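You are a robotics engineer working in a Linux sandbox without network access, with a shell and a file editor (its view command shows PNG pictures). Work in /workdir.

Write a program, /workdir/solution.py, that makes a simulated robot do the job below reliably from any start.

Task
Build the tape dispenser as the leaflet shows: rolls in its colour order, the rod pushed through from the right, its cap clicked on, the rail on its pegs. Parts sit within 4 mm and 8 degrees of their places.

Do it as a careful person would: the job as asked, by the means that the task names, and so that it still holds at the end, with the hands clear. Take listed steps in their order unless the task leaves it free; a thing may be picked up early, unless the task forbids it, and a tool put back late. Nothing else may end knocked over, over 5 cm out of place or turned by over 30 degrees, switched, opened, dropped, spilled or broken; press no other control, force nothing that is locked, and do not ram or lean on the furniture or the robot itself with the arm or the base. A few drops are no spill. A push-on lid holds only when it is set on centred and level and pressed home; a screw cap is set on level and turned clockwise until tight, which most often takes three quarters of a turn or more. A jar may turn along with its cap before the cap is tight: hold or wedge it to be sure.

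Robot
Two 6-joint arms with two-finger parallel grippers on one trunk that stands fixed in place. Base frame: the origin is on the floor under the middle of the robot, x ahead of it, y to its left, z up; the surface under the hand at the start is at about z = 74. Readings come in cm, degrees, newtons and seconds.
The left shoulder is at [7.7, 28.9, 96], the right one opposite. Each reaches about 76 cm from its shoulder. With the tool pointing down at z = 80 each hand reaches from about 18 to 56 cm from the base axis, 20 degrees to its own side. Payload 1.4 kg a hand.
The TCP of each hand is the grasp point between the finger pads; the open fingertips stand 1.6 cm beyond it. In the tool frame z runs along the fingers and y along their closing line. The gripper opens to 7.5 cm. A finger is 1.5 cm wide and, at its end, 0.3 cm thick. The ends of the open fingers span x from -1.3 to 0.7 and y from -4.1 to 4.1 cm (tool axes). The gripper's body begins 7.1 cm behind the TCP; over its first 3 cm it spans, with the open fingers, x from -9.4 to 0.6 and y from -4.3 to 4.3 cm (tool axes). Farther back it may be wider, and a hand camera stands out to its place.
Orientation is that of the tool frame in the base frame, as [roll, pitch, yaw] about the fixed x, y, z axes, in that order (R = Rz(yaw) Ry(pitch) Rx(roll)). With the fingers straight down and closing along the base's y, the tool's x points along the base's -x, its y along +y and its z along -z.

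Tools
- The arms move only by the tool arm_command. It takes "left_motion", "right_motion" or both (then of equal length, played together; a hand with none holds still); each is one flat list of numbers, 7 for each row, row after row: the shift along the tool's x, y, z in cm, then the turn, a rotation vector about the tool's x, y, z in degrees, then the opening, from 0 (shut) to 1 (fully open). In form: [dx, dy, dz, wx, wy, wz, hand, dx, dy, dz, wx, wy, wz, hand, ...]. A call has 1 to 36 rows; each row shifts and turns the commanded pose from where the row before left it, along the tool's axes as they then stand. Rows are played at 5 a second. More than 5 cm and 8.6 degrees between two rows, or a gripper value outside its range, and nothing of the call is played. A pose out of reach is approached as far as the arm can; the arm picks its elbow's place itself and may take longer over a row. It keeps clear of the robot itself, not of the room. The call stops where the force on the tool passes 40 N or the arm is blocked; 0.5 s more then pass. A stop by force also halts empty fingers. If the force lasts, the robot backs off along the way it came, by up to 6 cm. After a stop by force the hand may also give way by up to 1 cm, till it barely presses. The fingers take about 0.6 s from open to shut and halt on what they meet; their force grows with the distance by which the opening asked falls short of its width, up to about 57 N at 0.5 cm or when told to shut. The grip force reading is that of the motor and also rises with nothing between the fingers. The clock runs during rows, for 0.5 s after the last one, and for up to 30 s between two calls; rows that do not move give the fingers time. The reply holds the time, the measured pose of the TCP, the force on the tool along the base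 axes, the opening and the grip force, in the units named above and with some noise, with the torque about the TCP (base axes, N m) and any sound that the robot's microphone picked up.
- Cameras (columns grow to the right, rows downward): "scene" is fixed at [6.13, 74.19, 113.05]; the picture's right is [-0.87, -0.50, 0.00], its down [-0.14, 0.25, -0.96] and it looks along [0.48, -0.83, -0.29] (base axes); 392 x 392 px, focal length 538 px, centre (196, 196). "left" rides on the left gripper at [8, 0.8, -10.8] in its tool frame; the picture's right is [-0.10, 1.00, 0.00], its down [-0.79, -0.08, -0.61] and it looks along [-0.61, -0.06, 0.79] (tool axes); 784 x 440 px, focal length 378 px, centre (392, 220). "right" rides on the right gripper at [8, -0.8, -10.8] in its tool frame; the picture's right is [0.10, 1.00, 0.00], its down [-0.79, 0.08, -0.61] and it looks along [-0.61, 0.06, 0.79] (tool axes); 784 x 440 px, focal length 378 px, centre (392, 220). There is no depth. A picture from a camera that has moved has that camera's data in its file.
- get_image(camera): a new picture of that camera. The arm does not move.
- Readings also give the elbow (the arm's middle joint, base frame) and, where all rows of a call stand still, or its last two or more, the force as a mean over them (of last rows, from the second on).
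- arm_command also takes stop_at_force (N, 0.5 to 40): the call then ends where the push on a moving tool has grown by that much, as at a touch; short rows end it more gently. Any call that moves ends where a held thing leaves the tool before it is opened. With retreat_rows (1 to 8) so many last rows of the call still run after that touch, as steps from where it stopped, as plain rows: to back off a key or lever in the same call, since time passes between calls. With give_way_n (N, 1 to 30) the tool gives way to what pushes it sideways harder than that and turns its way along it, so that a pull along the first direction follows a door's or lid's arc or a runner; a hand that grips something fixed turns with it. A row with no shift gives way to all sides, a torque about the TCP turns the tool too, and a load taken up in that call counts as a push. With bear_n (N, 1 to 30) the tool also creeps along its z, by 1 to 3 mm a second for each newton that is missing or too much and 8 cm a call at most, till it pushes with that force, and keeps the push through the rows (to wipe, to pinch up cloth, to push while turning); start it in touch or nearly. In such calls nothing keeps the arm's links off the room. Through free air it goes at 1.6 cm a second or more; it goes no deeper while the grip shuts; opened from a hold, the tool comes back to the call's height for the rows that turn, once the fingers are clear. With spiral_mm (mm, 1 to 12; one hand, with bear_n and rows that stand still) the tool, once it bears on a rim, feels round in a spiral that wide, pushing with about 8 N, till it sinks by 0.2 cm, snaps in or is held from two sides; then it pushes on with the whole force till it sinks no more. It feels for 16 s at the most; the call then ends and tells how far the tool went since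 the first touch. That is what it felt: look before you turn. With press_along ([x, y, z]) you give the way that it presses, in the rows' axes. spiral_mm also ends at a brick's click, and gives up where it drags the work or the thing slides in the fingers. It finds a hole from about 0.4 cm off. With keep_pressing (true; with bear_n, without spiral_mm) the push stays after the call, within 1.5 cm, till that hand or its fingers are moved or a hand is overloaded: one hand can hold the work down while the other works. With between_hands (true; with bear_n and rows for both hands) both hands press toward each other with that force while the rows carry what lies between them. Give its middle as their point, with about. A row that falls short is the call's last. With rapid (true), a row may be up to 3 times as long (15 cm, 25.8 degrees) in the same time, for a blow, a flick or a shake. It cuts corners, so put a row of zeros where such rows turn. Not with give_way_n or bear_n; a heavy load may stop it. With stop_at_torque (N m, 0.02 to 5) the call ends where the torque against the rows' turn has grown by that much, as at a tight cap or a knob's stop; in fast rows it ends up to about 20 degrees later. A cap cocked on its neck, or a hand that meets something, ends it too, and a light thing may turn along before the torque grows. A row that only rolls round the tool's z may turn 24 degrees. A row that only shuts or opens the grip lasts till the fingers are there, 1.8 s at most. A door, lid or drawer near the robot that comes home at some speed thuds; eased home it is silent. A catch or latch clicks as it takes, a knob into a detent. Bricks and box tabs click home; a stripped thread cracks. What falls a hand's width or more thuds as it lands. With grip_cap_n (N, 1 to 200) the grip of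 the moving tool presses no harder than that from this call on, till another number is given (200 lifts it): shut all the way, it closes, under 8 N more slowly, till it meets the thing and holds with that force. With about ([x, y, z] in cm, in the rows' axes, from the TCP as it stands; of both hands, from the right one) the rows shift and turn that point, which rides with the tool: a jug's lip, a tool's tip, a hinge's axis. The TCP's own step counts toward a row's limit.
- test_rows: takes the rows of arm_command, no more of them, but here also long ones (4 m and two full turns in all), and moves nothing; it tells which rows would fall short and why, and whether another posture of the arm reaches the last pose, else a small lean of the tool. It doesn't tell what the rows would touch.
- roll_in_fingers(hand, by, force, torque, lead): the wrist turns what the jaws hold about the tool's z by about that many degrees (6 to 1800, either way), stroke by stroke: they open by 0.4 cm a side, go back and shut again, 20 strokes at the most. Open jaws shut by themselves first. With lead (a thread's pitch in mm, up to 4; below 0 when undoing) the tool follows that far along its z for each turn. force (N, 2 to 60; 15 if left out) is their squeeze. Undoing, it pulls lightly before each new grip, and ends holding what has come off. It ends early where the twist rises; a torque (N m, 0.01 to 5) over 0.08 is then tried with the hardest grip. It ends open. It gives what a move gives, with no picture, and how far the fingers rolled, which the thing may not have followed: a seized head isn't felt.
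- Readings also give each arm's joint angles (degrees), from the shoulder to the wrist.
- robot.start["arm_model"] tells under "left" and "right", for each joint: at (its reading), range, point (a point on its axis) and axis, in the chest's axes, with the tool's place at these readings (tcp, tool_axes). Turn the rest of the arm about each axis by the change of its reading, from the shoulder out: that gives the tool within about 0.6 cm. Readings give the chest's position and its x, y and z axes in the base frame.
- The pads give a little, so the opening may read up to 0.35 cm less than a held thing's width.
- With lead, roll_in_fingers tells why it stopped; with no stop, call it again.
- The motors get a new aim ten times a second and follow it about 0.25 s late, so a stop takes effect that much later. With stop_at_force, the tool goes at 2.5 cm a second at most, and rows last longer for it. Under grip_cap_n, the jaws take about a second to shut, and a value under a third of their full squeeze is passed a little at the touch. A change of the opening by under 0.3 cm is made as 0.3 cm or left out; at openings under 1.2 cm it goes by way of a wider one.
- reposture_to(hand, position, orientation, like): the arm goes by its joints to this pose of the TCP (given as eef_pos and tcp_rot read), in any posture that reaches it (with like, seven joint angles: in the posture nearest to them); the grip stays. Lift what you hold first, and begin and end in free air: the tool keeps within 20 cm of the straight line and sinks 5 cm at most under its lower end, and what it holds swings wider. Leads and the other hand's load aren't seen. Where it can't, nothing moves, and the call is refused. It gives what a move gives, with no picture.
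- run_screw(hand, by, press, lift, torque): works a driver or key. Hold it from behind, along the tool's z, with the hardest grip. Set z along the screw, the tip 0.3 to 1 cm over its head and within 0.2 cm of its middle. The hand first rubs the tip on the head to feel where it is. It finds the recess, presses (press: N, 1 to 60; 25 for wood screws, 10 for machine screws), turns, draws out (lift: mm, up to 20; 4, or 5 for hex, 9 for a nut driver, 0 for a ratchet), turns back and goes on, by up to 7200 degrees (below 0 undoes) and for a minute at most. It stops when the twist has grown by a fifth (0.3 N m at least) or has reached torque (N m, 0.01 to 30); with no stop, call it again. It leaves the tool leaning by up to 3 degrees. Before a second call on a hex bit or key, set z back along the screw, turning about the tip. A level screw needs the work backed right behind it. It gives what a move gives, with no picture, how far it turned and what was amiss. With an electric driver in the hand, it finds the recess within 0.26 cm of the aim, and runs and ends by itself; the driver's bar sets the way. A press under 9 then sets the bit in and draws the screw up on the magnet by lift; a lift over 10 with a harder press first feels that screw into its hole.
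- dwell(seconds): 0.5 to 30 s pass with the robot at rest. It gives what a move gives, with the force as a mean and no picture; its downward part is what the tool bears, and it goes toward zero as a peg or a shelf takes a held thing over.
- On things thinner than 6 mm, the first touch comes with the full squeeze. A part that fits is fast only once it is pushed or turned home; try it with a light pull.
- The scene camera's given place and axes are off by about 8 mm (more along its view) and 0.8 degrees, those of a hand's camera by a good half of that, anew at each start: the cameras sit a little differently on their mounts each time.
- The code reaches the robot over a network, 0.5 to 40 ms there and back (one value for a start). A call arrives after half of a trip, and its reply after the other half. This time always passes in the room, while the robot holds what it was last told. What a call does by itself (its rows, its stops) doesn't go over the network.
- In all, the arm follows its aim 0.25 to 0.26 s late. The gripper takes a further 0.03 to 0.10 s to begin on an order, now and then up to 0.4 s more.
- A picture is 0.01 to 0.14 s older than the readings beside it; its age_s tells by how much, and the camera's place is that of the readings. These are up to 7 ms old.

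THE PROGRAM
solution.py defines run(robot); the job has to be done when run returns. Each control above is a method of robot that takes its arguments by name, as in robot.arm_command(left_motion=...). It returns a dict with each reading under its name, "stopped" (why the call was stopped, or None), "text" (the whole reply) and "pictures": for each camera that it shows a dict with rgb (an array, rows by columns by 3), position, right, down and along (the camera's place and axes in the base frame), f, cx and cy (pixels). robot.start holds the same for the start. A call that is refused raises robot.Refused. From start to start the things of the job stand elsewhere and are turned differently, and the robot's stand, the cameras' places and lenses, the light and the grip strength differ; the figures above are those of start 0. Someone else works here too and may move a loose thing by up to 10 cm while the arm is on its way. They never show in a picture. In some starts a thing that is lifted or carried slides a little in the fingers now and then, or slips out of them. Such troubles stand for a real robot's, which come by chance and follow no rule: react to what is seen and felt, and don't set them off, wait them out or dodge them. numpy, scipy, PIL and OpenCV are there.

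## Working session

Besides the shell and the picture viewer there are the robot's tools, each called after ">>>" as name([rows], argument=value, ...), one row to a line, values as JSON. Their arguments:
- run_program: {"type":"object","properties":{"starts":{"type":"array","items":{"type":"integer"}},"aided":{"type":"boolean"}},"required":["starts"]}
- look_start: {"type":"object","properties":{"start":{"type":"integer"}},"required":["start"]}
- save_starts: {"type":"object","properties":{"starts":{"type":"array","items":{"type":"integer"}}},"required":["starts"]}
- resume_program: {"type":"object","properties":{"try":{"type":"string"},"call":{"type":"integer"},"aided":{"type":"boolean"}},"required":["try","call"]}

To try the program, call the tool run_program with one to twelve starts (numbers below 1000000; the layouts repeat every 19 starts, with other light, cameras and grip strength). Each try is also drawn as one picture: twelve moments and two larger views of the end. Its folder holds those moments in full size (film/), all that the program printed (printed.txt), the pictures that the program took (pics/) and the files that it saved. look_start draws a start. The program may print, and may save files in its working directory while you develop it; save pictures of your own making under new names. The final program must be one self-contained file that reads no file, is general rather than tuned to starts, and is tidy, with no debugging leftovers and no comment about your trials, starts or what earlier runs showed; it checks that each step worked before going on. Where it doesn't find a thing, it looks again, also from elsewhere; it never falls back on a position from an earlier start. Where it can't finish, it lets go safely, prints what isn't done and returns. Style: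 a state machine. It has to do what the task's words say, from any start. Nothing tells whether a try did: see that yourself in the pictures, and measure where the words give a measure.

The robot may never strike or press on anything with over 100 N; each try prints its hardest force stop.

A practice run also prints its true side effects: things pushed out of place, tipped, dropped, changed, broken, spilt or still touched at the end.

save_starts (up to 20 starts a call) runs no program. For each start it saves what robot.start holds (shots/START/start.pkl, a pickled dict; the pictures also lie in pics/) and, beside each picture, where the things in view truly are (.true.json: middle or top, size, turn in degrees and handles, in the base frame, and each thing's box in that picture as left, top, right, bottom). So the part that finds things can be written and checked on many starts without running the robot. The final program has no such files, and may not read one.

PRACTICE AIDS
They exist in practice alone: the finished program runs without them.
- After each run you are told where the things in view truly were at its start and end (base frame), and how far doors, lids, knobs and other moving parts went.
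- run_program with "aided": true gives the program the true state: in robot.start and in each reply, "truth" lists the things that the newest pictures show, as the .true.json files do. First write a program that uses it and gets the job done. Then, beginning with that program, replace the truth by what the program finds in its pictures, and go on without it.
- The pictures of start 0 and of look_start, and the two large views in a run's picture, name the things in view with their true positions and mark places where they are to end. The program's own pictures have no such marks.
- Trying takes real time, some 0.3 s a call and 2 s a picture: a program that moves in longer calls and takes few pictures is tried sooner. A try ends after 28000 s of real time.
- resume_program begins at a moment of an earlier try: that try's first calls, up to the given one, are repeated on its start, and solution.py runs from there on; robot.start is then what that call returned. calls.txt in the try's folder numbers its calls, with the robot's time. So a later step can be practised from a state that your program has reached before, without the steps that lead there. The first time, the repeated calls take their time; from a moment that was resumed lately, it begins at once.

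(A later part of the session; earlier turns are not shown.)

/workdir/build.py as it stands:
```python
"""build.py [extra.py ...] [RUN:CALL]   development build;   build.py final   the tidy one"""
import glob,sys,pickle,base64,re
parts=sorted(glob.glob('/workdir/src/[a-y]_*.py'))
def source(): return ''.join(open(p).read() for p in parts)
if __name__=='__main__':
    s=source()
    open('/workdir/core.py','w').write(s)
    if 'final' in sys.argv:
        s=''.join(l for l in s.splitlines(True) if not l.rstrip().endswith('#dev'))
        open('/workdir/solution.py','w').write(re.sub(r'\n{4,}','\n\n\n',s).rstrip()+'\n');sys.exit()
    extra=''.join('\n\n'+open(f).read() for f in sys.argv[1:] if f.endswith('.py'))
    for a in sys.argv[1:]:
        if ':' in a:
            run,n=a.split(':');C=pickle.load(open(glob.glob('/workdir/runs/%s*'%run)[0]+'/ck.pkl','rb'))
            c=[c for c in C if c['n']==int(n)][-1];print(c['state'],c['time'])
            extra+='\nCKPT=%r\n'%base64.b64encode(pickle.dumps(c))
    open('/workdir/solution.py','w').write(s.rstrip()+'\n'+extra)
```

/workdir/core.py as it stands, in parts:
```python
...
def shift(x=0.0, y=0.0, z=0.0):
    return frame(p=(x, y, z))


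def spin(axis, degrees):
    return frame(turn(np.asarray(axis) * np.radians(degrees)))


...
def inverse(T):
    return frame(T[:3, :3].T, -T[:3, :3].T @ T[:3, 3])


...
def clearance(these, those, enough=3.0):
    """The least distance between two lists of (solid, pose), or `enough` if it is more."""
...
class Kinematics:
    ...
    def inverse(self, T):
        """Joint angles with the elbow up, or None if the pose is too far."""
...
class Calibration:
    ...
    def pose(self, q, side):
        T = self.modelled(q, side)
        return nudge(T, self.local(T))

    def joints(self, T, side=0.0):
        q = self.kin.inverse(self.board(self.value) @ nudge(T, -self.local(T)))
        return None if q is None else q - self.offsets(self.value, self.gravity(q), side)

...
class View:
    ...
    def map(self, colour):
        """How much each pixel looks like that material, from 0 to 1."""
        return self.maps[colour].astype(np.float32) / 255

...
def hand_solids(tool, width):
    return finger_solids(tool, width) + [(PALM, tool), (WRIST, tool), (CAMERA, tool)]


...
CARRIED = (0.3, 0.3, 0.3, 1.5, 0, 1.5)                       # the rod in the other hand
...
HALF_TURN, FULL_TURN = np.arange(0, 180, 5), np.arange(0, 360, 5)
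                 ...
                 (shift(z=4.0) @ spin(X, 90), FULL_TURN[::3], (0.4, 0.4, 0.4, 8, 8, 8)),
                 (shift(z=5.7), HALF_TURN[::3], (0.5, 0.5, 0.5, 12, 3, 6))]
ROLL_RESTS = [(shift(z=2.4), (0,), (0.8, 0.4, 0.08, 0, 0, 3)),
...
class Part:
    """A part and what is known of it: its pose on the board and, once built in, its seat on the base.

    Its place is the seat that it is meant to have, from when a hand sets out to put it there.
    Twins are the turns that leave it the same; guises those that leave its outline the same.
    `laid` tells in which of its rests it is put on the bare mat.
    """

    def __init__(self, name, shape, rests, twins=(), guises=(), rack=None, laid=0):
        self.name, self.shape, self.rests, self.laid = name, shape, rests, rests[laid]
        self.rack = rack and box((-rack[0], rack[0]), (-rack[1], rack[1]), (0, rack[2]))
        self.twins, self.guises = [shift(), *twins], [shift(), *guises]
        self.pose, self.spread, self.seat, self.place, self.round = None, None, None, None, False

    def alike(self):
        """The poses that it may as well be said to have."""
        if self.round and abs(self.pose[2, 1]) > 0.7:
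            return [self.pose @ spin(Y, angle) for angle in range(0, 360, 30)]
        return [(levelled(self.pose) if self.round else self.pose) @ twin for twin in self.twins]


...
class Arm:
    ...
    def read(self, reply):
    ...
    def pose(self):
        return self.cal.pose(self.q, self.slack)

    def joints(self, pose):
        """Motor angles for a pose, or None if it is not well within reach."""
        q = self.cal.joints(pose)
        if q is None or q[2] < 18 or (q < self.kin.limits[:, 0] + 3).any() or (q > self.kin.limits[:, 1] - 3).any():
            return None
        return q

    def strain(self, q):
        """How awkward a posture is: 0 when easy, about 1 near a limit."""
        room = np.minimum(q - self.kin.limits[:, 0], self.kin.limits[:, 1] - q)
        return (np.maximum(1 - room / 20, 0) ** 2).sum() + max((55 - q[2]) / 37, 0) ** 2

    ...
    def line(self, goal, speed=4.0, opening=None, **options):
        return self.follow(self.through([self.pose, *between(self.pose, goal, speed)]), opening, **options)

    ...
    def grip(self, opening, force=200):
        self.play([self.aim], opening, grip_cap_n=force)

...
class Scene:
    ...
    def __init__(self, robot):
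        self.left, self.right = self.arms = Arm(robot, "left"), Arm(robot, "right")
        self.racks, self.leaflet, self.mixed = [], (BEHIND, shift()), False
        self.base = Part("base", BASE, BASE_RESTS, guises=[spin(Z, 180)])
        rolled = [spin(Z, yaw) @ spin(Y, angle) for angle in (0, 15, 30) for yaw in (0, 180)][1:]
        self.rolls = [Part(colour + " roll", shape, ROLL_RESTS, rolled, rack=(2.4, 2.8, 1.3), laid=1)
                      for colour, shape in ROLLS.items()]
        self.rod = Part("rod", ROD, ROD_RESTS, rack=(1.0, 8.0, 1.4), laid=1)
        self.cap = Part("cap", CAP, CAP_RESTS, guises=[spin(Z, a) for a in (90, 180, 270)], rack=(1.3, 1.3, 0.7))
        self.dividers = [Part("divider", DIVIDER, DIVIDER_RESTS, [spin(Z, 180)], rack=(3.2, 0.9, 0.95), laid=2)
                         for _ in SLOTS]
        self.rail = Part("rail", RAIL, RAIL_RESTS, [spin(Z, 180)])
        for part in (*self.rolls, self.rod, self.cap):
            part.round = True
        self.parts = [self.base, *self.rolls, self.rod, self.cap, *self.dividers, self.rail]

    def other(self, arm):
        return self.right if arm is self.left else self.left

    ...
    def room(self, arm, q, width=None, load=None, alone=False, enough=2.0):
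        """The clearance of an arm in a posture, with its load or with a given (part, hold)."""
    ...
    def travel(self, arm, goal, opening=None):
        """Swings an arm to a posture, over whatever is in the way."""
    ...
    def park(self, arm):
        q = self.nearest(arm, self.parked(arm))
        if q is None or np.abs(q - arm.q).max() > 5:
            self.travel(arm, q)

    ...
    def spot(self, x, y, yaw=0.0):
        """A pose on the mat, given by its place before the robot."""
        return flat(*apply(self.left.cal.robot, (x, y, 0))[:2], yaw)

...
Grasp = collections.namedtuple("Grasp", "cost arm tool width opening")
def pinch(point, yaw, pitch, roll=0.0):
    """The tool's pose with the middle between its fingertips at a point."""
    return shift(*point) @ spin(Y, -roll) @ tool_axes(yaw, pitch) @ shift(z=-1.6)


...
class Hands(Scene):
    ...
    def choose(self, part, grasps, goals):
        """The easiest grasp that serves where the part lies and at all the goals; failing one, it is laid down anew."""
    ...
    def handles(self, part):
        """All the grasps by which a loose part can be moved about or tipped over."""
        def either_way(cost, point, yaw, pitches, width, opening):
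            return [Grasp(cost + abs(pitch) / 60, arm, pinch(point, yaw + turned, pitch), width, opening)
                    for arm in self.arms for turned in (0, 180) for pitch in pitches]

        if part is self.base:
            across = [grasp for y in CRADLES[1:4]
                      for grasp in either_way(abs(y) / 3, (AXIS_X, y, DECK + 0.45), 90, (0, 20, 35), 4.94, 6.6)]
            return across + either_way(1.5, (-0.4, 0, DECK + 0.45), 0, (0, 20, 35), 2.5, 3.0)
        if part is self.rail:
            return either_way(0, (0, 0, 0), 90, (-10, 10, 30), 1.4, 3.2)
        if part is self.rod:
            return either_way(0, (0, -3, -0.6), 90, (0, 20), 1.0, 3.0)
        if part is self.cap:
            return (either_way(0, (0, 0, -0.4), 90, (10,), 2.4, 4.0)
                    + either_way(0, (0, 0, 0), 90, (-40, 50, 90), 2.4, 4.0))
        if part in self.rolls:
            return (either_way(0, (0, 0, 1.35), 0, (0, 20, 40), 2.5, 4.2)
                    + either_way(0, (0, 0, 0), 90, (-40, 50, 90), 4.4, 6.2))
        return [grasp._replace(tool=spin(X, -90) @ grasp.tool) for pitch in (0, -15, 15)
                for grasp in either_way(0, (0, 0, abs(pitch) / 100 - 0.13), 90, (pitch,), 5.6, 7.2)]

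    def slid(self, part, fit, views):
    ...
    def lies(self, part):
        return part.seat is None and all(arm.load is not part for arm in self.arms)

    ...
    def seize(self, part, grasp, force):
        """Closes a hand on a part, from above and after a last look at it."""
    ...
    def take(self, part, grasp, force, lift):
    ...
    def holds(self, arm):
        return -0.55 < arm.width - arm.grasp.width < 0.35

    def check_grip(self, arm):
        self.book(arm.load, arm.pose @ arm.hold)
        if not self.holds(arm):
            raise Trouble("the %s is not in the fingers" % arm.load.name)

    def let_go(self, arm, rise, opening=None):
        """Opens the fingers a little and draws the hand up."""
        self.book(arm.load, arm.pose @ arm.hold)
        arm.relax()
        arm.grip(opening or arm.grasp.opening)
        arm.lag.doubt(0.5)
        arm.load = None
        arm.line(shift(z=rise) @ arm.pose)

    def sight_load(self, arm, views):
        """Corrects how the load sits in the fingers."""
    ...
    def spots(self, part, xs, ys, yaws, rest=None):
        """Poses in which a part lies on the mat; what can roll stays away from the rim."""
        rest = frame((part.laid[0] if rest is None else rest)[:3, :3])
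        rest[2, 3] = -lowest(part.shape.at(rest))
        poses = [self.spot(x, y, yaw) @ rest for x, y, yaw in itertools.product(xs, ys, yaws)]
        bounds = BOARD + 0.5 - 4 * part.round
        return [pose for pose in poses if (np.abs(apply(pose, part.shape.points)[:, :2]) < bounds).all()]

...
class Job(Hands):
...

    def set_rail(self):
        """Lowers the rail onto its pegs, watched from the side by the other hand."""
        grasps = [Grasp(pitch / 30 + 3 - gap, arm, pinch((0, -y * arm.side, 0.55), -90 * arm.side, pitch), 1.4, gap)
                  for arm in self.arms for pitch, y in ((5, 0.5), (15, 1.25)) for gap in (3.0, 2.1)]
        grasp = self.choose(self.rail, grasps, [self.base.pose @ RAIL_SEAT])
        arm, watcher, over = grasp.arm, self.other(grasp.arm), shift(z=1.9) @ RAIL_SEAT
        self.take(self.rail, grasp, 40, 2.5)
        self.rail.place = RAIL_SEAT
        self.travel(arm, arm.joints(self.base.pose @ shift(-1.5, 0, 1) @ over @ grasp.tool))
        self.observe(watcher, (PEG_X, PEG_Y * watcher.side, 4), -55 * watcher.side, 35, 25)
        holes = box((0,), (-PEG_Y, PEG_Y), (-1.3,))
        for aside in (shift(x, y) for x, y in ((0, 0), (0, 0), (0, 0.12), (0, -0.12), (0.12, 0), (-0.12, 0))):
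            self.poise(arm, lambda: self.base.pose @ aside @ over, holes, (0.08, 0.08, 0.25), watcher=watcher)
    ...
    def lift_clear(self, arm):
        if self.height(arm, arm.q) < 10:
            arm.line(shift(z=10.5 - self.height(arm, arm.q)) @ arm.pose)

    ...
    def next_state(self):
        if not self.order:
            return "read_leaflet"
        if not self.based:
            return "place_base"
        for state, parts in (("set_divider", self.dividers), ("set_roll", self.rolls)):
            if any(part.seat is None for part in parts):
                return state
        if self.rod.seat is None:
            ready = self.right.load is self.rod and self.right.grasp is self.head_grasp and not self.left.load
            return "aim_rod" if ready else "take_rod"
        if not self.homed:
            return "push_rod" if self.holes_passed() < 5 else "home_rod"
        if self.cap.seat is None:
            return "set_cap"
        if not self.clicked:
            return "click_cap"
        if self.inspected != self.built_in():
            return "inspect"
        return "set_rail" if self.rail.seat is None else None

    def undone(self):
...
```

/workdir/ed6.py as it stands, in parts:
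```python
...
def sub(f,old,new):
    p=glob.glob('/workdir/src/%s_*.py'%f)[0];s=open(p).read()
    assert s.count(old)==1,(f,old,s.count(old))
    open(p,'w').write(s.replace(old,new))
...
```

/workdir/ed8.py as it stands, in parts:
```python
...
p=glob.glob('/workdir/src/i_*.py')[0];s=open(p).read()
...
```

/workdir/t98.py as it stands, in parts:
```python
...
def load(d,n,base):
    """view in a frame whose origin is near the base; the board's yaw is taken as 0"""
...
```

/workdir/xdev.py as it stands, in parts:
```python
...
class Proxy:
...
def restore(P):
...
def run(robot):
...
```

```bash
cd /workdir && cat src/g_find.py; sed -n 1,58p src/e_parts.py; cat xland.py xrec.py xrail.py | head -80
```

```text
# ---------------------------------------------------------------- finding things

CELL = 0.5
PRINTED_HUES = {"pink": 67, "yellow": 329, "green": 266, "blue": 183, "purple": 106}


def occupancy(views, points, colour):
    """For each point: it has that colour in the pictures that see it, and none shows the mat behind it."""
    total, count, empty = np.zeros((3, len(points)), np.float32)
    for view in views:
        uv, eye = view.project(points), view.pose[:3, 3]
        seen = sample(view.clear(), uv) * ((points - eye) @ view.pose[:3, 2] > 3)
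        behind = eye + (points - eye) * eye[2] / np.maximum(eye[2] - points[:, 2:], 0.1)
        like_table = (colour == "wood") & (np.abs(behind[:, :2]) > BOARD).any(1)
        total += seen * view.likeness(colour, uv) * (1 - 0.4 * like_table)
        empty = np.maximum(empty, seen * view.likeness("mat", uv))
        count += seen
    return total / np.maximum(count, 1) * (1 - empty)


def template(shape, rest):
    """Weighted probes (point, colour, weight) inside and round a shape that lies in a resting pose."""
    probes = []
    for solid, colour in zip(shape.solids, shape.colours):
        points = apply(rest, solid.points)
        low, high = points.min(0), points.max(0)
        counts = np.clip((high - low) / 0.7, 1, np.clip((high - low) / 1.5, 2, 7)).astype(int)
        xs, ys, zs = (np.linspace(a, b, 2 * count + 1)[1::2] for a, b, count in zip(low, high, counts))
        inside = box(xs, ys, zs)
        inside[:, :2] += (inside[:, :2] - (low + high)[:2] / 2) * 0.1
        zs = zs[len(zs) // 2:]
        around = np.vstack([box((low[0] - 1, high[0] + 1), ys, zs), box(xs, (low[1] - 1, high[1] + 1), zs)])
        probes += [(p, colour, 1 / len(inside)) for p in inside] + [(p, colour, -0.8 / len(around)) for p in around]
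    return probes


def candidates(views, shape, rest, yaws, count, taken, margin):
    """The likeliest poses of a shape that rests on the board or within a margin round it, best first."""
    xs, ys = (np.arange(-half + CELL, half, CELL) for half in BOARD + margin)
    plane, layers, pad = box(xs, ys, (0,)), {}, 30
    plane[:, 2] = ground(plane)
    probes = template(shape, rest)
    for point, colour, _ in probes:
        key = colour, round(point[2] / CELL)
        if key not in layers:
            layers[key] = np.pad(occupancy(views, plane + key[1] * CELL * Z, colour).reshape(len(xs), len(ys)), pad)
    scores = np.zeros((len(yaws), len(xs), len(ys)), np.float32)
    for score, yaw in zip(scores, yaws):
        cells = np.rint(apply(spin(Z, yaw), [p for p, _, _ in probes]) / CELL).astype(int)
        for (i, j, k), (_, colour, weight) in zip(cells + [pad, pad, 0], probes):
            score += weight / len(shape.colours) * layers[colour, k][i:i + len(xs), j:j + len(ys)]
    best, found = scores.max(0), []
    for points in (apply(pose, solid.points) for solid, pose in taken):
        if points[:, 2].max() > rest[2, 3] + 0.2:
            footprint = np.rint((points[:, 1::-1] - (ys[0], xs[0])) / CELL).astype(np.int32)
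            cv2.fillConvexPoly(best, cv2.convexHull(footprint), 0)
    while len(found) < count and best.max() > 0.15:
        i, j = np.unravel_index(best.argmax(), best.shape)
        found.append(frame(p=plane[i * len(ys) + j]) @ spin(Z, yaws[scores[:, i, j].argmax()]) @ rest)
        best[max(i - 3, 0):i + 4, max(j - 3, 0):j + 4] = 0
    return found


def leaflet_order(view):
    """The colours, left to right, that the leaflet's plan shows between the rod's red ends; None if unclear."""
    red = cv2.morphologyEx((view.map("red") * view.clear() > 0.5).astype(np.uint8), cv2.MORPH_OPEN, square(3))
    _, _, stats, centres = cv2.connectedComponentsWithStats(red)
    shades = Shades(view.raw, view.gain)
    shades, readings = np.dstack([shades.warm, shades.tint]), []
    for left, right in itertools.permutations(centres[1:][np.argsort(-stats[1:, 4])[:20]] + 0.5, 2):
        along = right - left
        across, middles = along[::-1] * [1, -1], (left + right) / 2 - CRADLES[:, None] / 19.9 * along
        rightward = view.pose[:3, :2] @ along
        if -rightward[1] < max(50, 0.8 * np.linalg.norm(along)):
            continue
        paper = np.median(sample(shades, np.vstack([middles + k * across for k in (-0.4, -0.3, 0.3, 0.4)])), axis=0)
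        warm, tint = (np.mean([sample(shades, middles + k * across) for k in (-0.05, 0, 0.05)], axis=0) - paper).T
        if np.hypot(warm, tint).min() > 0.15:
            hues = np.degrees(np.arctan2(tint, warm))
            readings += [(np.abs(wrap(hues - [PRINTED_HUES[colour] for colour in order])).max(), order)
                         for order in itertools.permutations(ROLLS)]
    error, order = min(readings, default=(180, None))
    note("leaflet", error, order)  #dev
    return order if error < 25 else None


# ---------------------------------------------------------------- the hand and the parts

OPEN = 7.5
FINGER_BACK = [(0.57, 0.3, 1.45), (0.57, 0.36, 0.92), (0.57, 0.6, -0.18), (0.57, 0.73, -0.88), (0.57, 0.95, -1.58),
               (0.57, 1.4, -2.58), (0.57, 1.8, -3.58), (0.57, 2.2, -4.58), (0.57, 2.42, -5.08)]
FINGER_BLADE = [(-0.68, 0.03, 1.5), (-1.08, 0.05, 1.12), (-1.53, 0.06, 0.59), (-2.18, 0.08, -0.03),
                (-2.73, 0.11, -0.73), (-3.38, 0.15, -1.38), (-4.08, 0.2, -2.23)]
FINGER = [[(x, y, z) for z, far, thick in levels for x, y in ((0.6, 0), (0.6, thick), (far, 0), (far, 0.3))]
          for levels in ([(1.6, -0.55, 0.3), (-1.2, -3.3, 0.8)],
                         [(-1.2, -3.3, 0.8), (-5.2, -7.0, 2.5), (-7.1, -9.4, 2.6)])]
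FINGER_SOLIDS = {side: [Solid(np.array(points) * [1, side, 1]) for points in FINGER] for side in (1, -1)}
PALM = Solid(box((-9.4, 0.65), (-5.6, 5.6), (-10.5, -6.5)))
WRIST = Solid(apply(shift(x=-4.4) @ spin(X, 90), drum(3.8, -22, -10, 8)))
FOREARM = Solid(box((-26, 4), (-4, 4), (-5, 5)))
CAMERA = Solid(np.vstack([box((7.0, 10.2), (-2, 2), (-13.4, -10)), box((-2,), (-1, 1), (-13.4, -11.5))]))


def finger_solids(tool, width):
    return [(solid, tool @ shift(y=side * width / 2)) for side in (1, -1) for solid in FINGER_SOLIDS[side]]


def hand_solids(tool, width):
    return finger_solids(tool, width) + [(PALM, tool), (WRIST, tool), (CAMERA, tool)]


def finger_outline(width):
    borders = []
    for side in (1, -1):
        back, blade = (np.array(path) * [1, side, 1] + side * width / 2 * Y for path in (FINGER_BACK, FINGER_BLADE))
        borders += [(back[::-side], X), (blade[::side], -side * Y)]
    return Shape("dark", [PALM.points - 9 * Z], borders=borders, spacing=0.15)


def bores(radius, half, sides=(1, -1)):
    return [(closed(ring(radius, side * half)[::side]), side * Y) for side in sides]


# Every part's frame has y along the rod and z up, as the part sits in the finished dispenser.
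DECK, PITCH, AXIS_X, AXIS_Z, PEG_X, PEG_Y = 2.6, 3.42, 1.2, 5.12, -3.6, 7.5
TOP, ROLL_Z = AXIS_Z + 3.7, 5.02
SLOTS = PITCH * (2.5 - np.arange(6))
CRADLES = PITCH * (2 - np.arange(5))
ROD_SEAT, CAP_SEAT, RAIL_SEAT = shift(AXIS_X, -0.3, AXIS_Z), shift(AXIS_X, 9.95, AXIS_Z), shift(PEG_X, 0, DECK + 1.3)

# How far a part can be from where it is expected, along (cm) and about (degrees) its own axes.
LEAN, HINGE = (0.12, 0.04, 0.1, 4, 0.5, 0.5), (0, 0, -3.1)   # a divider in its slot, and the point it leans about
STILL = (0.15, 0.15, 0, 0, 0, 0.7)                           # the base between two looks
ALONG = (0.1, 0.8, 0.02, 0, 0, 0.3)                          # a long part whose sides have been found
THREADED = (0.1, 0.4, 0.15, 0.4, 0, 0.4)                     # the rod in the holes
CAPPED = (0.1, 0.5, 0.15, 4, 0, 2)                           # the cap on the rod
CARRIED = (0.3, 0.3, 0.3, 1.5, 0, 1.5)                       # the rod in the other hand
CRADLED = (0.15, 0.25, 0.15, 2, 0, 2)                        # a roll between its dividers
SEATED = (0.1, 0.2, 0.1, 1.5, 1, 0.5)                        # any other part that is in its place
ADRIFT = (0.35, 0.35, 0.35, 1, 1, 1)                         # on top of that, in a picture that lacks the mat's grid


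def base_shape():
    wings = [[(AXIS_X + side * x, y + d, DECK + z) for x, z in ((0.9, 0), (2.25, 1.25), (2.47, 1.0), (1.5, 0))
def experiment(J,state):
    arm_dropper(J,np.random.default_rng(SEED),lambda p:True,True)
    for st,parts in(('set_divider',J.dividers),('set_roll',J.rolls)):
        for i in range(len(parts)):
            if all(p.seat is not None for p in parts): break
            try: getattr(J,st)()
            except Dropped:
                a=[a for a in J.arms if a.load][0];p=a.load;a.load=None;a.grip(0);J.lift_clear(a)
                p.seat=shift(AXIS_X,SLOTS[5-sum(d.seat is not None for d in parts)],AXIS_Z) if st=='set_divider' else shift(AXIS_X,0,AXIS_Z)
                p.place=p.seat;p.pose=J.base.pose@p.seat;gone.append(p)
            except Trouble as t: note('TROUBLE',t);break
    for p in gone: p.seat=p.pose=None
    checkpoint(J,'survey')
    try: J.survey()
    except Trouble as t: note('TROUBLE',t)
    landed(J)
gone=[]
def experiment(J,state):
    J.racks=[(Solid(s.points*[1,1,.95/1.1]) if abs(s.points[:,0].max()-3.2)<.01 else s,T) for s,T in J.racks]
    J.survey()
    dv=[Grasp(abs(pitch - 20) / 30, J.left, pinch((0, 0, 0.5), 0, -90, pitch), 5.6, 7.0) for pitch in (5, 20)]+[Grasp(9, J.left, pinch((0, 0.2, 1), 0, -90, 52), 5.6, 7.2)]
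    rl=[Grasp(abs(pitch - 8) / 30, J.right, pinch((0, 0, 1.35), 0, 0, pitch), 2.5, 4.2) for pitch in (-5, 8, 20, 35)]
    loose=sorted([d for d in J.dividers if d.seat is None],key=lambda d:d.pose[1,3])[1:]
    for part in [J.rolls[k] for k in (3,0,2,1)]+loose:
        checkpoint(J,'survey');note('TEST',part.name,part.pose[:3,3])
        try:
            g=J.choose(part,rl if part.round else dv,[J.base.pose@shift(AXIS_X,5,12)])
            J.take(part,g,15 if part.round else 30,2.5)
            J.travel(g.arm,g.arm.joints(J.base.pose@shift(AXIS_X,5,14)@g.tool))
            J.sight_load(g.arm,[J.look(g.arm)])
            J.put_down(g.arm);print('ok',part.name)
        except Trouble as t:
            note('TROUBLE',t);print(part.name,t);J.recover();J.survey()
def experiment(J,state):
    self=J
    grasps = [Grasp(pitch / 30, arm, pinch((0, -y * arm.side, 0.55), -90 * arm.side, pitch), 1.4, 3.0)
              for arm in self.arms for pitch, y in ((5, 0.5), (15, 1.25))]
    grasp = self.choose(self.rail, grasps, [self.base.pose @ RAIL_SEAT])
    arm, watcher, over = grasp.arm, self.other(grasp.arm), shift(z=1.9) @ RAIL_SEAT
    self.take(self.rail, grasp, 40, 2.5)
    self.travel(arm, arm.joints(self.base.pose @ shift(-1.5, 0, 1) @ over @ grasp.tool))
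    self.watch(watcher, (PEG_X, PEG_Y * watcher.side, 4), -55 * watcher.side, 35, 25)
    holes = box((0,), (-PEG_Y, PEG_Y), (-1.3,))
    self.poise(arm, lambda: self.base.pose @ over, holes, (0.08, 0.08, 0.25), watcher=watcher)
    for x,y in [(0,0)]+[(x,y) for x in (-.2,-.1,0,.1,.2) for y in (-.2,-.1,0,.1,.2)]+[(0,0)]*4:
        a=shift(x,y)
        for _ in range(3):
            arm.arrive(self.base.pose@a@over@inverse(arm.hold))
            if np.abs(difference(self.base.pose@a@over,arm.pose@arm.hold)[:2]).max()<0.06: break
        top=(apply(inverse(self.base.pose@RAIL_SEAT)@arm.pose@arm.hold,holes)-holes)
        m=self.guide(arm,[a@shift(z=0.9)@RAIL_SEAT],2)
        pre=(apply(inverse(self.base.pose@RAIL_SEAT)@arm.pose@arm.hold,holes)-holes)
        views=[self.look(arm,False),self.look(watcher)];self.sight_load(arm,views);self.track_base(views)
        seen=(apply(inverse(self.base.pose@RAIL_SEAT)@arm.pose@arm.hold,holes)-holes)
        note('EXP',float(x),float(y),'top',top.ravel()[[0,3,1]],'felt',pre.ravel()[[0,3,1,2,5]],'seen',seen.ravel()[[0,3,1,2,5]])
        self.guide(arm,[shift(z=0.6)@over],3)
```

```bash
cd /workdir && grep -h "gripped 0\.[0-6]" runs/11[04]*/log.txt | awk '{print $2}' | sort | uniq -c; grep -h "^==" runs/114_start508/log.txt | tail -5; cat > t118.py <<'E'
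import pickle,glob,base64,collections,sys
import core
from core import *
exec(open('xdev.py').read())
def job(run,state,last=True):
    C=pickle.load(open(glob.glob('/workdir/runs/%s*'%run)[0]+'/ck.pkl','rb'))
    c=[c for c in C if c['state']==state][-1 if last else 0]
    globals()['CKPT']=base64.b64encode(pickle.dumps(c))
    class R: Refused=KeyError
    R.start=dict(c['start']);R.start['time']=c['time']
    P=Proxy(R);J,_=restore(P)
    for a,d in zip(J.arms,c['arms']): a.__dict__.update(d['f'])
    return J
if __name__=='__main__':
    J=job('114_start508','set_rail');print(J.left.kin.limits.T)
    for arm in J.arms[:1]:
        o=J.other(arm);rows=[]
        for yaw,pitch in itertools.product((90,-90),(-20,0,20)):
            tool=spin(Y,-90)@pinch((0.2,6*arm.side,-0.35),yaw,pitch)
            tk=pinch((0,-1.25*o.side,0.55),-90*o.side,15)
            gap=clearance(hand_solids(tool,4.6),hand_solids(tk,3.0),5)
            best=[]
            for x,y,z,turn_,tilt in itertools.product((34,38,42,46),(-6,0,6,12),(15,),(0,-20,-40),(0,15)):
                shown=shift(z=z)@J.spot(x,y*arm.side,turn_*arm.side)@spin(Y,tilt)
                q=arm.joints(shown@tool);qs=[o.joints(shift(z=h)@shown@tk) for h in(0,3.5)]
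                if q is None or any(v is None for v in qs): continue
                best.append((round(arm.strain(q)+sum(map(o.strain,qs)),2),x,y,turn_,tilt,round(J.room(arm,q,3,(J.rail,inverse(tool)),True,4),1),q.round().tolist()))
            print(arm.hand,yaw,pitch,'gap %.1f'%gap,len(best));[print('   ',b) for b in sorted(best)[:4]]
E
python3 -c "import build;open('core.py','w').write(build.source())"; python3 t118.py
```

```text
      1 0.38
     10 0.39
     26 0.40
     15 0.41
     28 0.42
      1 0.43
== click_cap call 562 t 889.50
== inspect call 579 t 906.80
== set_rail call 619 t 969.60
== inspect call 686 t 1060.40
== end call 690 t 1074.90
[[-148.  -88.    2.  -88.    2. -118.]
 [ 173.  118.  175.   88.  178.  118.]]
left 90 -20 gap 2.3 22
    (np.float64(0.0), 34, -6, -40, 15, np.float64(2.8), [29.0, 27.0, 146.0, -66.0, 57.0, 85.0])
    (np.float64(0.0), 34, 0, -40, 15, np.float64(3.3), [18.0, 24.0, 151.0, -65.0, 47.0, 81.0])
    (np.float64(0.0), 34, 6, -40, 15, 4.0, [5.0, 21.0, 153.0, -60.0, 35.0, 74.0])
    (np.float64(0.0), 38, -6, -40, 15, np.float64(3.7), [25.0, 31.0, 137.0, -60.0, 54.0, 84.0])
left 90 0 gap 1.7 17
    (np.float64(0.0), 38, -6, -40, 15, np.float64(3.1), [35.0, 26.0, 145.0, -66.0, 84.0, 87.0])
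    (np.float64(0.0), 38, 0, -40, 15, np.float64(3.1), [25.0, 23.0, 152.0, -69.0, 74.0, 84.0])
    (np.float64(0.0), 42, -6, -40, 15, 4.0, [31.0, 30.0, 137.0, -61.0, 80.0, 86.0])
    (np.float64(0.01), 34, -6, -40, 15, np.float64(3.0), [40.0, 22.0, 153.0, -70.0, 88.0, 88.0])
left 90 20 gap 0.8 18
    (np.float64(0.0), 34, -6, -40, 15, np.float64(3.0), [54.0, 22.0, 152.0, -66.0, 122.0, 92.0])
    (np.float64(0.0), 38, -6, -40, 15, np.float64(2.9), [48.0, 25.0, 146.0, -64.0, 116.0, 91.0])
    (np.float64(0.0), 42, -6, -40, 15, np.float64(3.7), [43.0, 29.0, 139.0, -61.0, 111.0, 89.0])
    (np.float64(0.02), 38, 0, -40, 15, np.float64(2.9), [39.0, 21.0, 156.0, -71.0, 107.0, 88.0])
left -90 -20 gap -0.8 31
    (np.float64(0.0), 34, -6, -40, 15, np.float64(1.2), [66.0, 29.0, 138.0, -56.0, 134.0, -82.0])
    (np.float64(0.0), 34, -6, -20, 15, np.float64(0.8), [71.0, 32.0, 123.0, -25.0, 156.0, -60.0])
    (np.float64(0.0), 34, 0, -40, 15, np.float64(1.2), [61.0, 24.0, 151.0, -66.0, 129.0, -85.0])
    (np.float64(0.0), 34, 0, -20, 15, np.float64(0.8), [68.0, 25.0, 138.0, -38.0, 153.0, -65.0])
left -90 0 gap 0.2 23
    (np.float64(0.0), 34, -6, -40, 15, np.float64(3.0), [58.0, 24.0, 150.0, -67.0, 106.0, -87.0])
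    (np.float64(0.0), 34, -6, -20, 15, np.float64(0.2), [68.0, 25.0, 142.0, -55.0, 135.0, -76.0])
    (np.float64(0.0), 34, 0, -20, 15, np.float64(0.2), [63.0, 19.0, 155.0, -64.0, 130.0, -78.0])
    (np.float64(0.0), 38, -6, -40, 15, np.float64(3.0), [52.0, 26.0, 144.0, -64.0, 100.0, -89.0])
left -90 20 gap 1.3 19
    (np.float64(0.0), 38, -6, -40, 15, np.float64(3.3), [40.0, 25.0, 147.0, -66.0, 68.0, -92.0])
    (np.float64(0.0), 38, 0, -40, 15, np.float64(3.2), [29.0, 21.0, 154.0, -68.0, 58.0, -95.0])
    (np.float64(0.0), 42, -6, -40, 15, np.float64(3.7), [35.0, 29.0, 139.0, -61.0, 64.0, -93.0])
    (np.float64(0.02), 34, -6, -40, 15, np.float64(2.8), [45.0, 22.0, 154.0, -71.0, 73.0, -90.0])
```

```bash
cd /workdir && cp -r src src_bak15 && python3 - <<'E'
from ed6 import sub
sub('e','''CARRIED = (0.3, 0.3, 0.3, 1.5, 0, 1.5)                       # the rod in the other hand''',
        '''CARRIED = (0.3, 0.3, 0.3, 1.5, 2, 1.5)                       # a part in the other hand''')
sub('e','''                 (shift(z=5.7), HALF_TURN[::3], (0.5, 0.5, 0.5, 12, 3, 6))]''',
'''                 (shift(z=5.7), HALF_TURN[::3], (0.5, 0.5, 0.5, 12, 3, 6)),
                 (shift(z=2.8) @ spin(Y, 90), FULL_TURN[::3], (0.05, 0.4, 0.5, 6, 0.5, 5))]''')
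sub('e','''    `laid` tells in which of its rests it is put on the bare mat.
''','''    `lies` tells in which of its rests it can be put on the bare mat.
''')
sub('e','''rack=None, laid=0):
        self.name, self.shape, self.rests, self.laid = name, shape, rests, rests[laid]
''','''rack=None, lies=(0,)):
        self.name, self.shape, self.rests, self.lies = name, shape, rests, [rests[i][0] for i in lies]
''')
sub('e','''    def alike(self):''','''    def laid(self):
        """How it is put on the mat: as it lies now if that will do, or else in the first of its lies."""
        return next((lie for lie in self.lies if abs(lie[2, :3] @ self.pose[2, :3]) > 0.7), self.lies[0])

    def alike(self):''')
sub('h','rack=(2.4, 2.8, 1.3), laid=1)','rack=(2.4, 2.8, 1.3), lies=[1])')
sub('h','rack=(1.0, 8.0, 1.4), laid=1)','rack=(1.0, 8.0, 1.4), lies=[1])')
sub('h','rack=(3.2, 0.9, 0.95), laid=2)','rack=(3.2, 0.9, 0.95), lies=[1, 2])')
sub('h','RAIL_RESTS, [spin(Z, 180)])','RAIL_RESTS, [spin(Z, 180)], lies=[0, 1])')
sub('i','(part.laid[0] if rest is None else rest)','(part.laid() if rest is None else rest)')
sub('i','''        if part is self.base:
            across =''','''        def fallen(rest, grasps):
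            return [grasp._replace(tool=inverse(rest) @ grasp.tool) for grasp in grasps]

        if part is self.base:
            across =''')
sub('i','''            return either_way(0, (0, 0, 0), 90, (-10, 10, 30), 1.4, 3.2)
''','''            return (either_way(0, (0, 0, 0), 90, (-10, 10, 30), 1.4, 3.2)
                    + fallen(spin(Y, 90), either_way(0, (0.2, 0, -0.35), 90, (-10, 10, 30), 2.9, 4.6)))
''')
sub('i','''        return [grasp._replace(tool=spin(X, -90) @ grasp.tool) for pitch in (0, -15, 15)
                for grasp in either_way(0, (0, 0, abs(pitch) / 100 - 0.13), 90, (pitch,), 5.6, 7.2)]
''','''        edges = [grasp for pitch in (0, -15, 15)
                 for grasp in either_way(0, (0, 0, abs(pitch) / 100 - 0.13), 90, (pitch,), 5.6, 7.2)]
        return fallen(spin(X, 90), edges) + either_way(0, (0, 0, 0.8), 0, (-40, 0, 50, 90), 0.5, 3.0)
''')
sub('i','''        return -0.55 < arm.width - arm.grasp.width < 0.35''','''        return max(arm.grasp.width - 0.55, 0.1) < arm.width < arm.grasp.width + 0.35''')
sub('i','''    def let_go(self, arm, rise, opening=None):
        """Opens the fingers a little and draws the hand up."""''','''    def let_go(self, arm, distance, opening=None, way=Z):
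        """Opens the fingers a little and draws the hand away."""''')
sub('i','''        arm.line(shift(z=rise) @ arm.pose)

    def sight_load''','''        arm.line(shift(*distance * way) @ arm.pose)

    def sight_load''')
sub('j','''    def set_rail(self):
        """Lowers the rail onto its pegs, watched from the side by the other hand."""
        grasps = [Grasp(pitch / 30 + 3 - gap, arm, pinch((0, -y * arm.side, 0.55), -90 * arm.side, pitch), 1.4, gap)
                  for arm in self.arms for pitch, y in ((5, 0.5), (15, 1.25)) for gap in (3.0, 2.1)]
''','''    def rail_grasp(self, arm, pitch, gap):
        """A grasp by the rail's top, with the pads over its middle."""
        tool = pinch((0, -(0.125 + 0.075 * pitch) * arm.side, 0.55), -90 * arm.side, pitch)
        return Grasp(pitch / 30 + 3 - gap, arm, tool, 1.4, gap)

    def turn_rail(self):
        """One hand takes the fallen rail by an end and holds it upright in the air, where the other takes it over."""
        grasps = [Grasp(0, arm, spin(Y, -90) @ pinch((0.2, 7 * arm.side, -0.35), yaw * arm.side, pitch), 2.9, 4.6)
                  for arm in self.arms for yaw, pitch in ((90, -20), (90, 0), (-90, 20))]
        grasp = self.choose(self.rail, grasps, [])
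        arm = grasp.arm
        self.take(self.rail, grasp, 200, 3)
        shown = shift(z=15) @ self.spot(38, -3 * arm.side, -40 * arm.side) @ spin(Y, 15)
        self.travel(arm, arm.joints(shown @ grasp.tool))
        self.check_grip(arm)
        self.rail.spread = CARRIED
        self.seize(self.rail, self.rail_grasp(self.other(arm), 15, 3.4), 40)
        self.let_go(arm, 3, way=-arm.pose[:3, 2])
        self.park(arm)

    def set_rail(self):
        """Lowers the rail onto its pegs, watched from the side by the other hand."""
        grasps = [self.rail_grasp(arm, pitch, gap) for arm in self.arms for pitch in (5, 15) for gap in (3.0, 2.1)]
''')
sub('j','''        return "set_rail" if self.rail.seat is None else None
''','''        if self.rail.seat is None:
            lie = next((arm.hold for arm in self.arms if arm.load is self.rail), self.rail.pose)
            return "set_rail" if abs(lie[2, 2]) > 0.7 else "turn_rail"
        return None
''')
E
cat > xside.py <<'E'
def experiment(J,state):
    """practice only: lays the rail on its side, then lets the job go on"""
    g=J.choose(J.rail,J.handles(J.rail),[]);a=g.arm
    J.take(J.rail,g,40,2.5);p=J.rail.pose
    for ang in ROLL:
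        goal=shift(z=-0.7)@p@spin(Y,ang)
        if a.joints(goal@g.tool) is not None and J.room(a,a.joints(goal@g.tool),4.5,alone=True)>0.1: break
    a.line(goal@g.tool);a.grip(4.5);a.load=None;a.line(shift(*-3*a.pose[:3,2])@a.pose);J.lift_clear(a);J.rail.pose=None
    J.run('survey')
ROLL=(40,-40,35,-35)
E
python3 build.py xdev.py xside.py 114_start508:619
```

```text
set_rail 969.6
```

```bash
cd /workdir && ls && wc -l src/* && cat xside.py && cat xdev.py
```

```text
__pycache__
build.py
camstat.py
core.py
core_096.py
core_111.py
core_old.py
dbg.py
dims.py
e1.py
ed1.py
ed10.py
ed11.py
ed12.py
ed13.py
ed14.py
ed2.py
ed3.py
ed4.py
ed5.py
ed6.py
ed7.py
ed8.py
ed9.py
fake.py
fin.py
final_065.py
final_087.py
final_096.py
final_098.py
final_111.py
final_115.py
final_116.py
final_try.py
fit1.py
fl.sh
grid.py
kin.py
kv.py
ld.py
lg.sh
lib0.py
lib1.py
lint.py
meas.py
mont.py
o87.py
o96.py
o98.py
off.py
ov.py
p11.py
pics
plot.py
prep.py
prep2.py
r1.py
r2.py
runs
shots
slides.py
solution.py
src
src_bak1
src_bak10
src_bak11
src_bak12
src_bak13
src_bak14
src_bak15
src_bak2
src_bak3
src_bak4
src_bak5
src_bak6
src_bak7
src_bak8
src_bak9
start0
t1.py
t10.py
t100.pkl
t100.py
t101.py
t102.py
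t102.txt
t103.py
t104.py
t105.py
t105.txt
t106.py
t107.pkl
t107.py
t108.py
t109.py
t11.py
t110.py
t111.py
t112.py
t113.py
t114.pkl
t114.py
t115.py
t116.py
t117.py
t118.py
t12.py
t13.py
t14.py
t15.py
t16.py
t17.py
t18.py
t19.py
t2.py
t20.py
t21.py
t22.py
t23.py
t24.py
t25.py
t26.py
t27.py
t28.py
t29.py
t3.py
t30.py
t31.py
t32.py
t33.py
t34.py
t35.py
t36.py
t37.py
t38.py
t39.py
t4.py
t40.py
t41.py
t42.py
t43.py
t44.py
t45.py
t46.py
t47.py
t48.py
t49.py
t5.py
t50.py
t51.py
t52.py
t53.py
t54.py
t55.py
t56.py
t57.py
t6.py
t60.py
t61.pkl
t61.py
t62.py
t63.py
t64.py
t65.py
t65a.pkl
t65b.pkl
t66.py
t67.py
t68.py
t69.py
t7.py
t70.py
t71.py
t72.py
t73.py
t74.pkl
t74.py
t75.py
t76.py
t77.py
t78.py
t79.py
t8.py
t80.py
t81.py
t82.py
t83.py
t84.py
t85.py
t86.py
t87.py
t88.py
t89.py
t9.py
t90.py
t91.py
t92.py
t93.py
t94.py
t95.py
t96.py
t97.py
t98.py
t99.py
v
why.py
x1.py
x10.py
x2.py
x3.py
x4.py
x5.py
x6.py
x7.py
x8.py
x9.py
xboard.py
xbump.py
xdeep.py
xdev.py
xdrop.py
xexp.py
xf.py
xland.py
xrail.py
xrec.py
xs.py
xside.py
xstop.py
   190 src/a_head.py
   155 src/b_kin.py
   259 src/c_view.py
   175 src/d_fit.py
   143 src/e_parts.py
   330 src/f_arm.py
    86 src/g_find.py
   229 src/h_scene.py
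   358 src/i_hands.py
   532 src/j_job.py
  2457 total
def experiment(J,state):
    """practice only: lays the rail on its side, then lets the job go on"""
    g=J.choose(J.rail,J.handles(J.rail),[]);a=g.arm
    J.take(J.rail,g,40,2.5);p=J.rail.pose
    for ang in ROLL:
        goal=shift(z=-0.7)@p@spin(Y,ang)
        if a.joints(goal@g.tool) is not None and J.room(a,a.joints(goal@g.tool),4.5,alone=True)>0.1: break
    a.line(goal@g.tool);a.grip(4.5);a.load=None;a.line(shift(*-3*a.pose[:3,2])@a.pose);J.lift_clear(a);J.rail.pose=None
    J.run('survey')
ROLL=(40,-40,35,-35)
import pickle,traceback,glob,copy
class Proxy:
    def __init__(s,robot): s.r=robot;s.n=0;s.start=robot.start;s.Refused=robot.Refused;s.time=robot.start['time']
    def __getattr__(s,k):
        f=getattr(s.r,k)
        def g(**kw):
            s.n+=1;out=f(**kw);s.time=out.get('time',s.time);return out
        return g
CK=[]
def tru(J,tag):
    a=getattr(J,'right',J);R=a.robot
    if 'truth' not in a.reply: return
    t=R.get_image(camera='left')['truth']+R.get_image(camera='right')['truth']
    get=lambda n:sorted({tuple(x['centre']):x for x in t if x['name']==n}.values(),key=lambda x:x['centre'][1])
    if not get('dispenser base'): return
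    b=get('dispenser base')[0];B=inverse(flat(*b['centre'][:2],wrap(b['yaw']+90,180),74.88))
    rel=lambda x,ref:'(%.1f %.1f %.1f/%s)'%(*(apply(B,x['centre'])-ref),x.get('tilt'))
    out=[rel(d,(AXIS_X,SLOTS[np.abs(SLOTS-apply(B,d['centre'])[1]).argmin()],AXIS_Z)) for d in get('divider')]
    for n,S in(('dispenser rod',ROD_SEAT),('end cap',CAP_SEAT),('front rail',RAIL_SEAT)):
        out+=[n.split()[-1]+rel(x,S[:3,3]) for x in get(n) if np.abs(apply(B,x['centre'])-S[:3,3])[[0,2]].max()<4]
    out+=['rolls']+['%.1f'%min(apply(B,d['centre'])[1]-CRADLES,key=abs) for d in get('washi tape')]
    note('TRUE',tag,b['centre'][:2],b['yaw'],*out)
def checkpoint(J,state):
    P=J.left.robot
    arms=[dict(cal={k:getattr(a.cal,k) for k in('value','cov','anchor','rest')},lag=dict(a.lag.__dict__),f={k:getattr(a,k) for k in('q','slack','mount','aim','opening','hold','width','origin')},load=a.load and J.parts.index(a.load),grasp=a.grasp and a.grasp._replace(arm=None)._asdict()) for a in J.arms]
    job={k:v for k,v in J.__dict__.items() if isinstance(v,(int,float,bool,str,tuple,type(None),collections.Counter)) and k not in('arms','leaflet') and not isinstance(v,Grasp)}
    CK.append(copy.deepcopy(dict(sheet=J.leaflet[1] if J.leaflet[0] is STAND else None,n=P.n,time=P.time,state=state,arms=arms,job=job,parts=[(p.pose,p.spread,p.seat,p.place) for p in J.parts],racks=[(s.points,T) for s,T in J.racks],start={k:v for k,v in J.start.items() if k not in('pictures','truth')})))
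    note('==',state,'call',P.n,'t',P.time)
def restore(P):
    now=P.start
    import base64
    c=pickle.loads(base64.b64decode(CKPT))
    assert abs(c['time']-now['time'])<3,(c['time'],now['time'])
    P.start=c['start'];P.n=c['n'];J=Job(P);c['job'].pop('leaflet',None);J.__dict__.update(c['job']);J.lookouts=[]
    if c.get('sheet') is not None: J.leaflet=STAND,c['sheet']
    for a,d in zip(J.arms,c['arms']):
        a.cal.__dict__.update(d['cal']);a.lag.__dict__.update(d['lag']);a.__dict__.update(d['f']);a.read(now)
        a.load=None if d['load'] is None else J.parts[d['load']];a.grasp=d['grasp'] and Grasp(**d['grasp'])._replace(arm=a)
        for g in(J.head_grasp,J.cap_grasp):
            if a.grasp and np.allclose(a.grasp.tool,g.tool): a.grasp=g
    for p,d in zip(J.parts,c['parts']): p.pose,p.spread,p.seat,p.place=(*d,None)[:4]
    for p in J.dividers:
        if p.seat is not None: p.place=shift(AXIS_X,SLOTS[np.abs(SLOTS-p.seat[1,3]).argmin()],AXIS_Z)
    J.racks=[(Solid(p),T) for p,T in c['racks']]
    return J,c['state']
def run(robot):
    P=Proxy(robot)
    try:
        J,state=restore(P) if robot.start['time']>0.5 else (Job(P),'begin')
        if 'experiment' in globals(): experiment(J,state)
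        else: J.run(state if hasattr(J,state) else J.next_state())
        checkpoint(J,'end')
    except Exception: print(traceback.format_exc()[-500:])
    open('log.txt','w').write('\n'.join(LOG))
    for n,o in(('keep',KEEP),('trace',TRACE),('ck',CK)): pickle.dump(o,open(n+'.pkl','wb'))
```

>>> resume_program(try="114_start508", call=619)

```text
start 508: the program ran to its end; ended at 1474 s after 181 calls; force stops 0; side effects: none; picture: runs/117_start508/film.png
truly, at the start (base frame, cm): dispenser base middle [43.4, -3.4, 76.8], turned 103.0 degrees; divider middle [40.6, 30.1, 78.5], turned -90.0 degrees; divider middle [40.6, 26.1, 78.5], turned -90.0 degrees; divider middle [40.6, 22.1, 78.5], turned -90.0 degrees; divider middle [40.6, 18.1, 78.5], turned -90.0 degrees; divider middle [40.6, 14.1, 78.5], turned -90.0 degrees; divider middle [40.6, 10.1, 78.5], turned -90.0 degrees; washi tape middle [27.1, -35.6, 77.2], turned -178.0 degrees; washi tape middle [27.1, -46.8, 77.2], turned -178.0 degrees; washi tape middle [27.1, -24.4, 77.2], turned -178.0 degrees; washi tape middle [27.1, -41.2, 77.2], turned -178.0 degrees; washi tape middle [27.1, -30.0, 77.2], turned -178.0 degrees; dispenser rod middle [45.1, -35.1, 76.2], turned -98.0 degrees; front rail middle [24.5, -2.9, 76.3], turned 66.0 degrees; end cap middle [27.6, 14.1, 76.2], turned -90.0 degrees; blue project board middle [32.6, -8.4, 75.1], turned -90.0 degrees
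truly, at the end (base frame, cm): dispenser base middle [29.3, 0.3, 76.8], turned -94.0 degrees; divider middle [31.6, 8.7, 80.3], turned -94.0 degrees; divider middle [31.4, 5.3, 80.5], turned -94.0 degrees; divider middle [30.9, 2.0, 80.1], turned -94.0 degrees; divider middle [30.5, -1.4, 80.0], turned -94.0 degrees; divider middle [30.2, -4.8, 80.0], turned -94.0 degrees; divider middle [29.9, -8.2, 80.0], turned -94.0 degrees; washi tape middle [31.0, 7.0, 79.8], turned -4.0 degrees; washi tape middle [30.8, 3.6, 79.8], turned -4.0 degrees; washi tape middle [30.5, 0.5, 79.8], turned 176.0 degrees; washi tape middle [30.3, -2.9, 79.8], turned -4.0 degrees; washi tape middle [30.0, -6.3, 79.8], turned -4.0 degrees; dispenser rod middle [30.7, -0.1, 80.1], turned -28.0 degrees; front rail middle [18.6, 13.2, 75.5], turned 89.0 degrees; end cap middle [31.9, 10.1, 80.4], turned -139.0 degrees; blue project board middle [32.7, -8.2, 75.1], turned -90.0 degrees
turn_rail: there is no way to carry the rail
turn_rail: there is no way to carry the rail
turn_rail: there is no way to carry the rail
turn_rail: there is no way to carry the rail
turn_rail: there is no way to carry the rail
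turn_rail: there is no way to carry the rail
turn_rail: there is no way to carry the rail
Not done: the rail is not built in; the cap is not seen to sit in its place.
```

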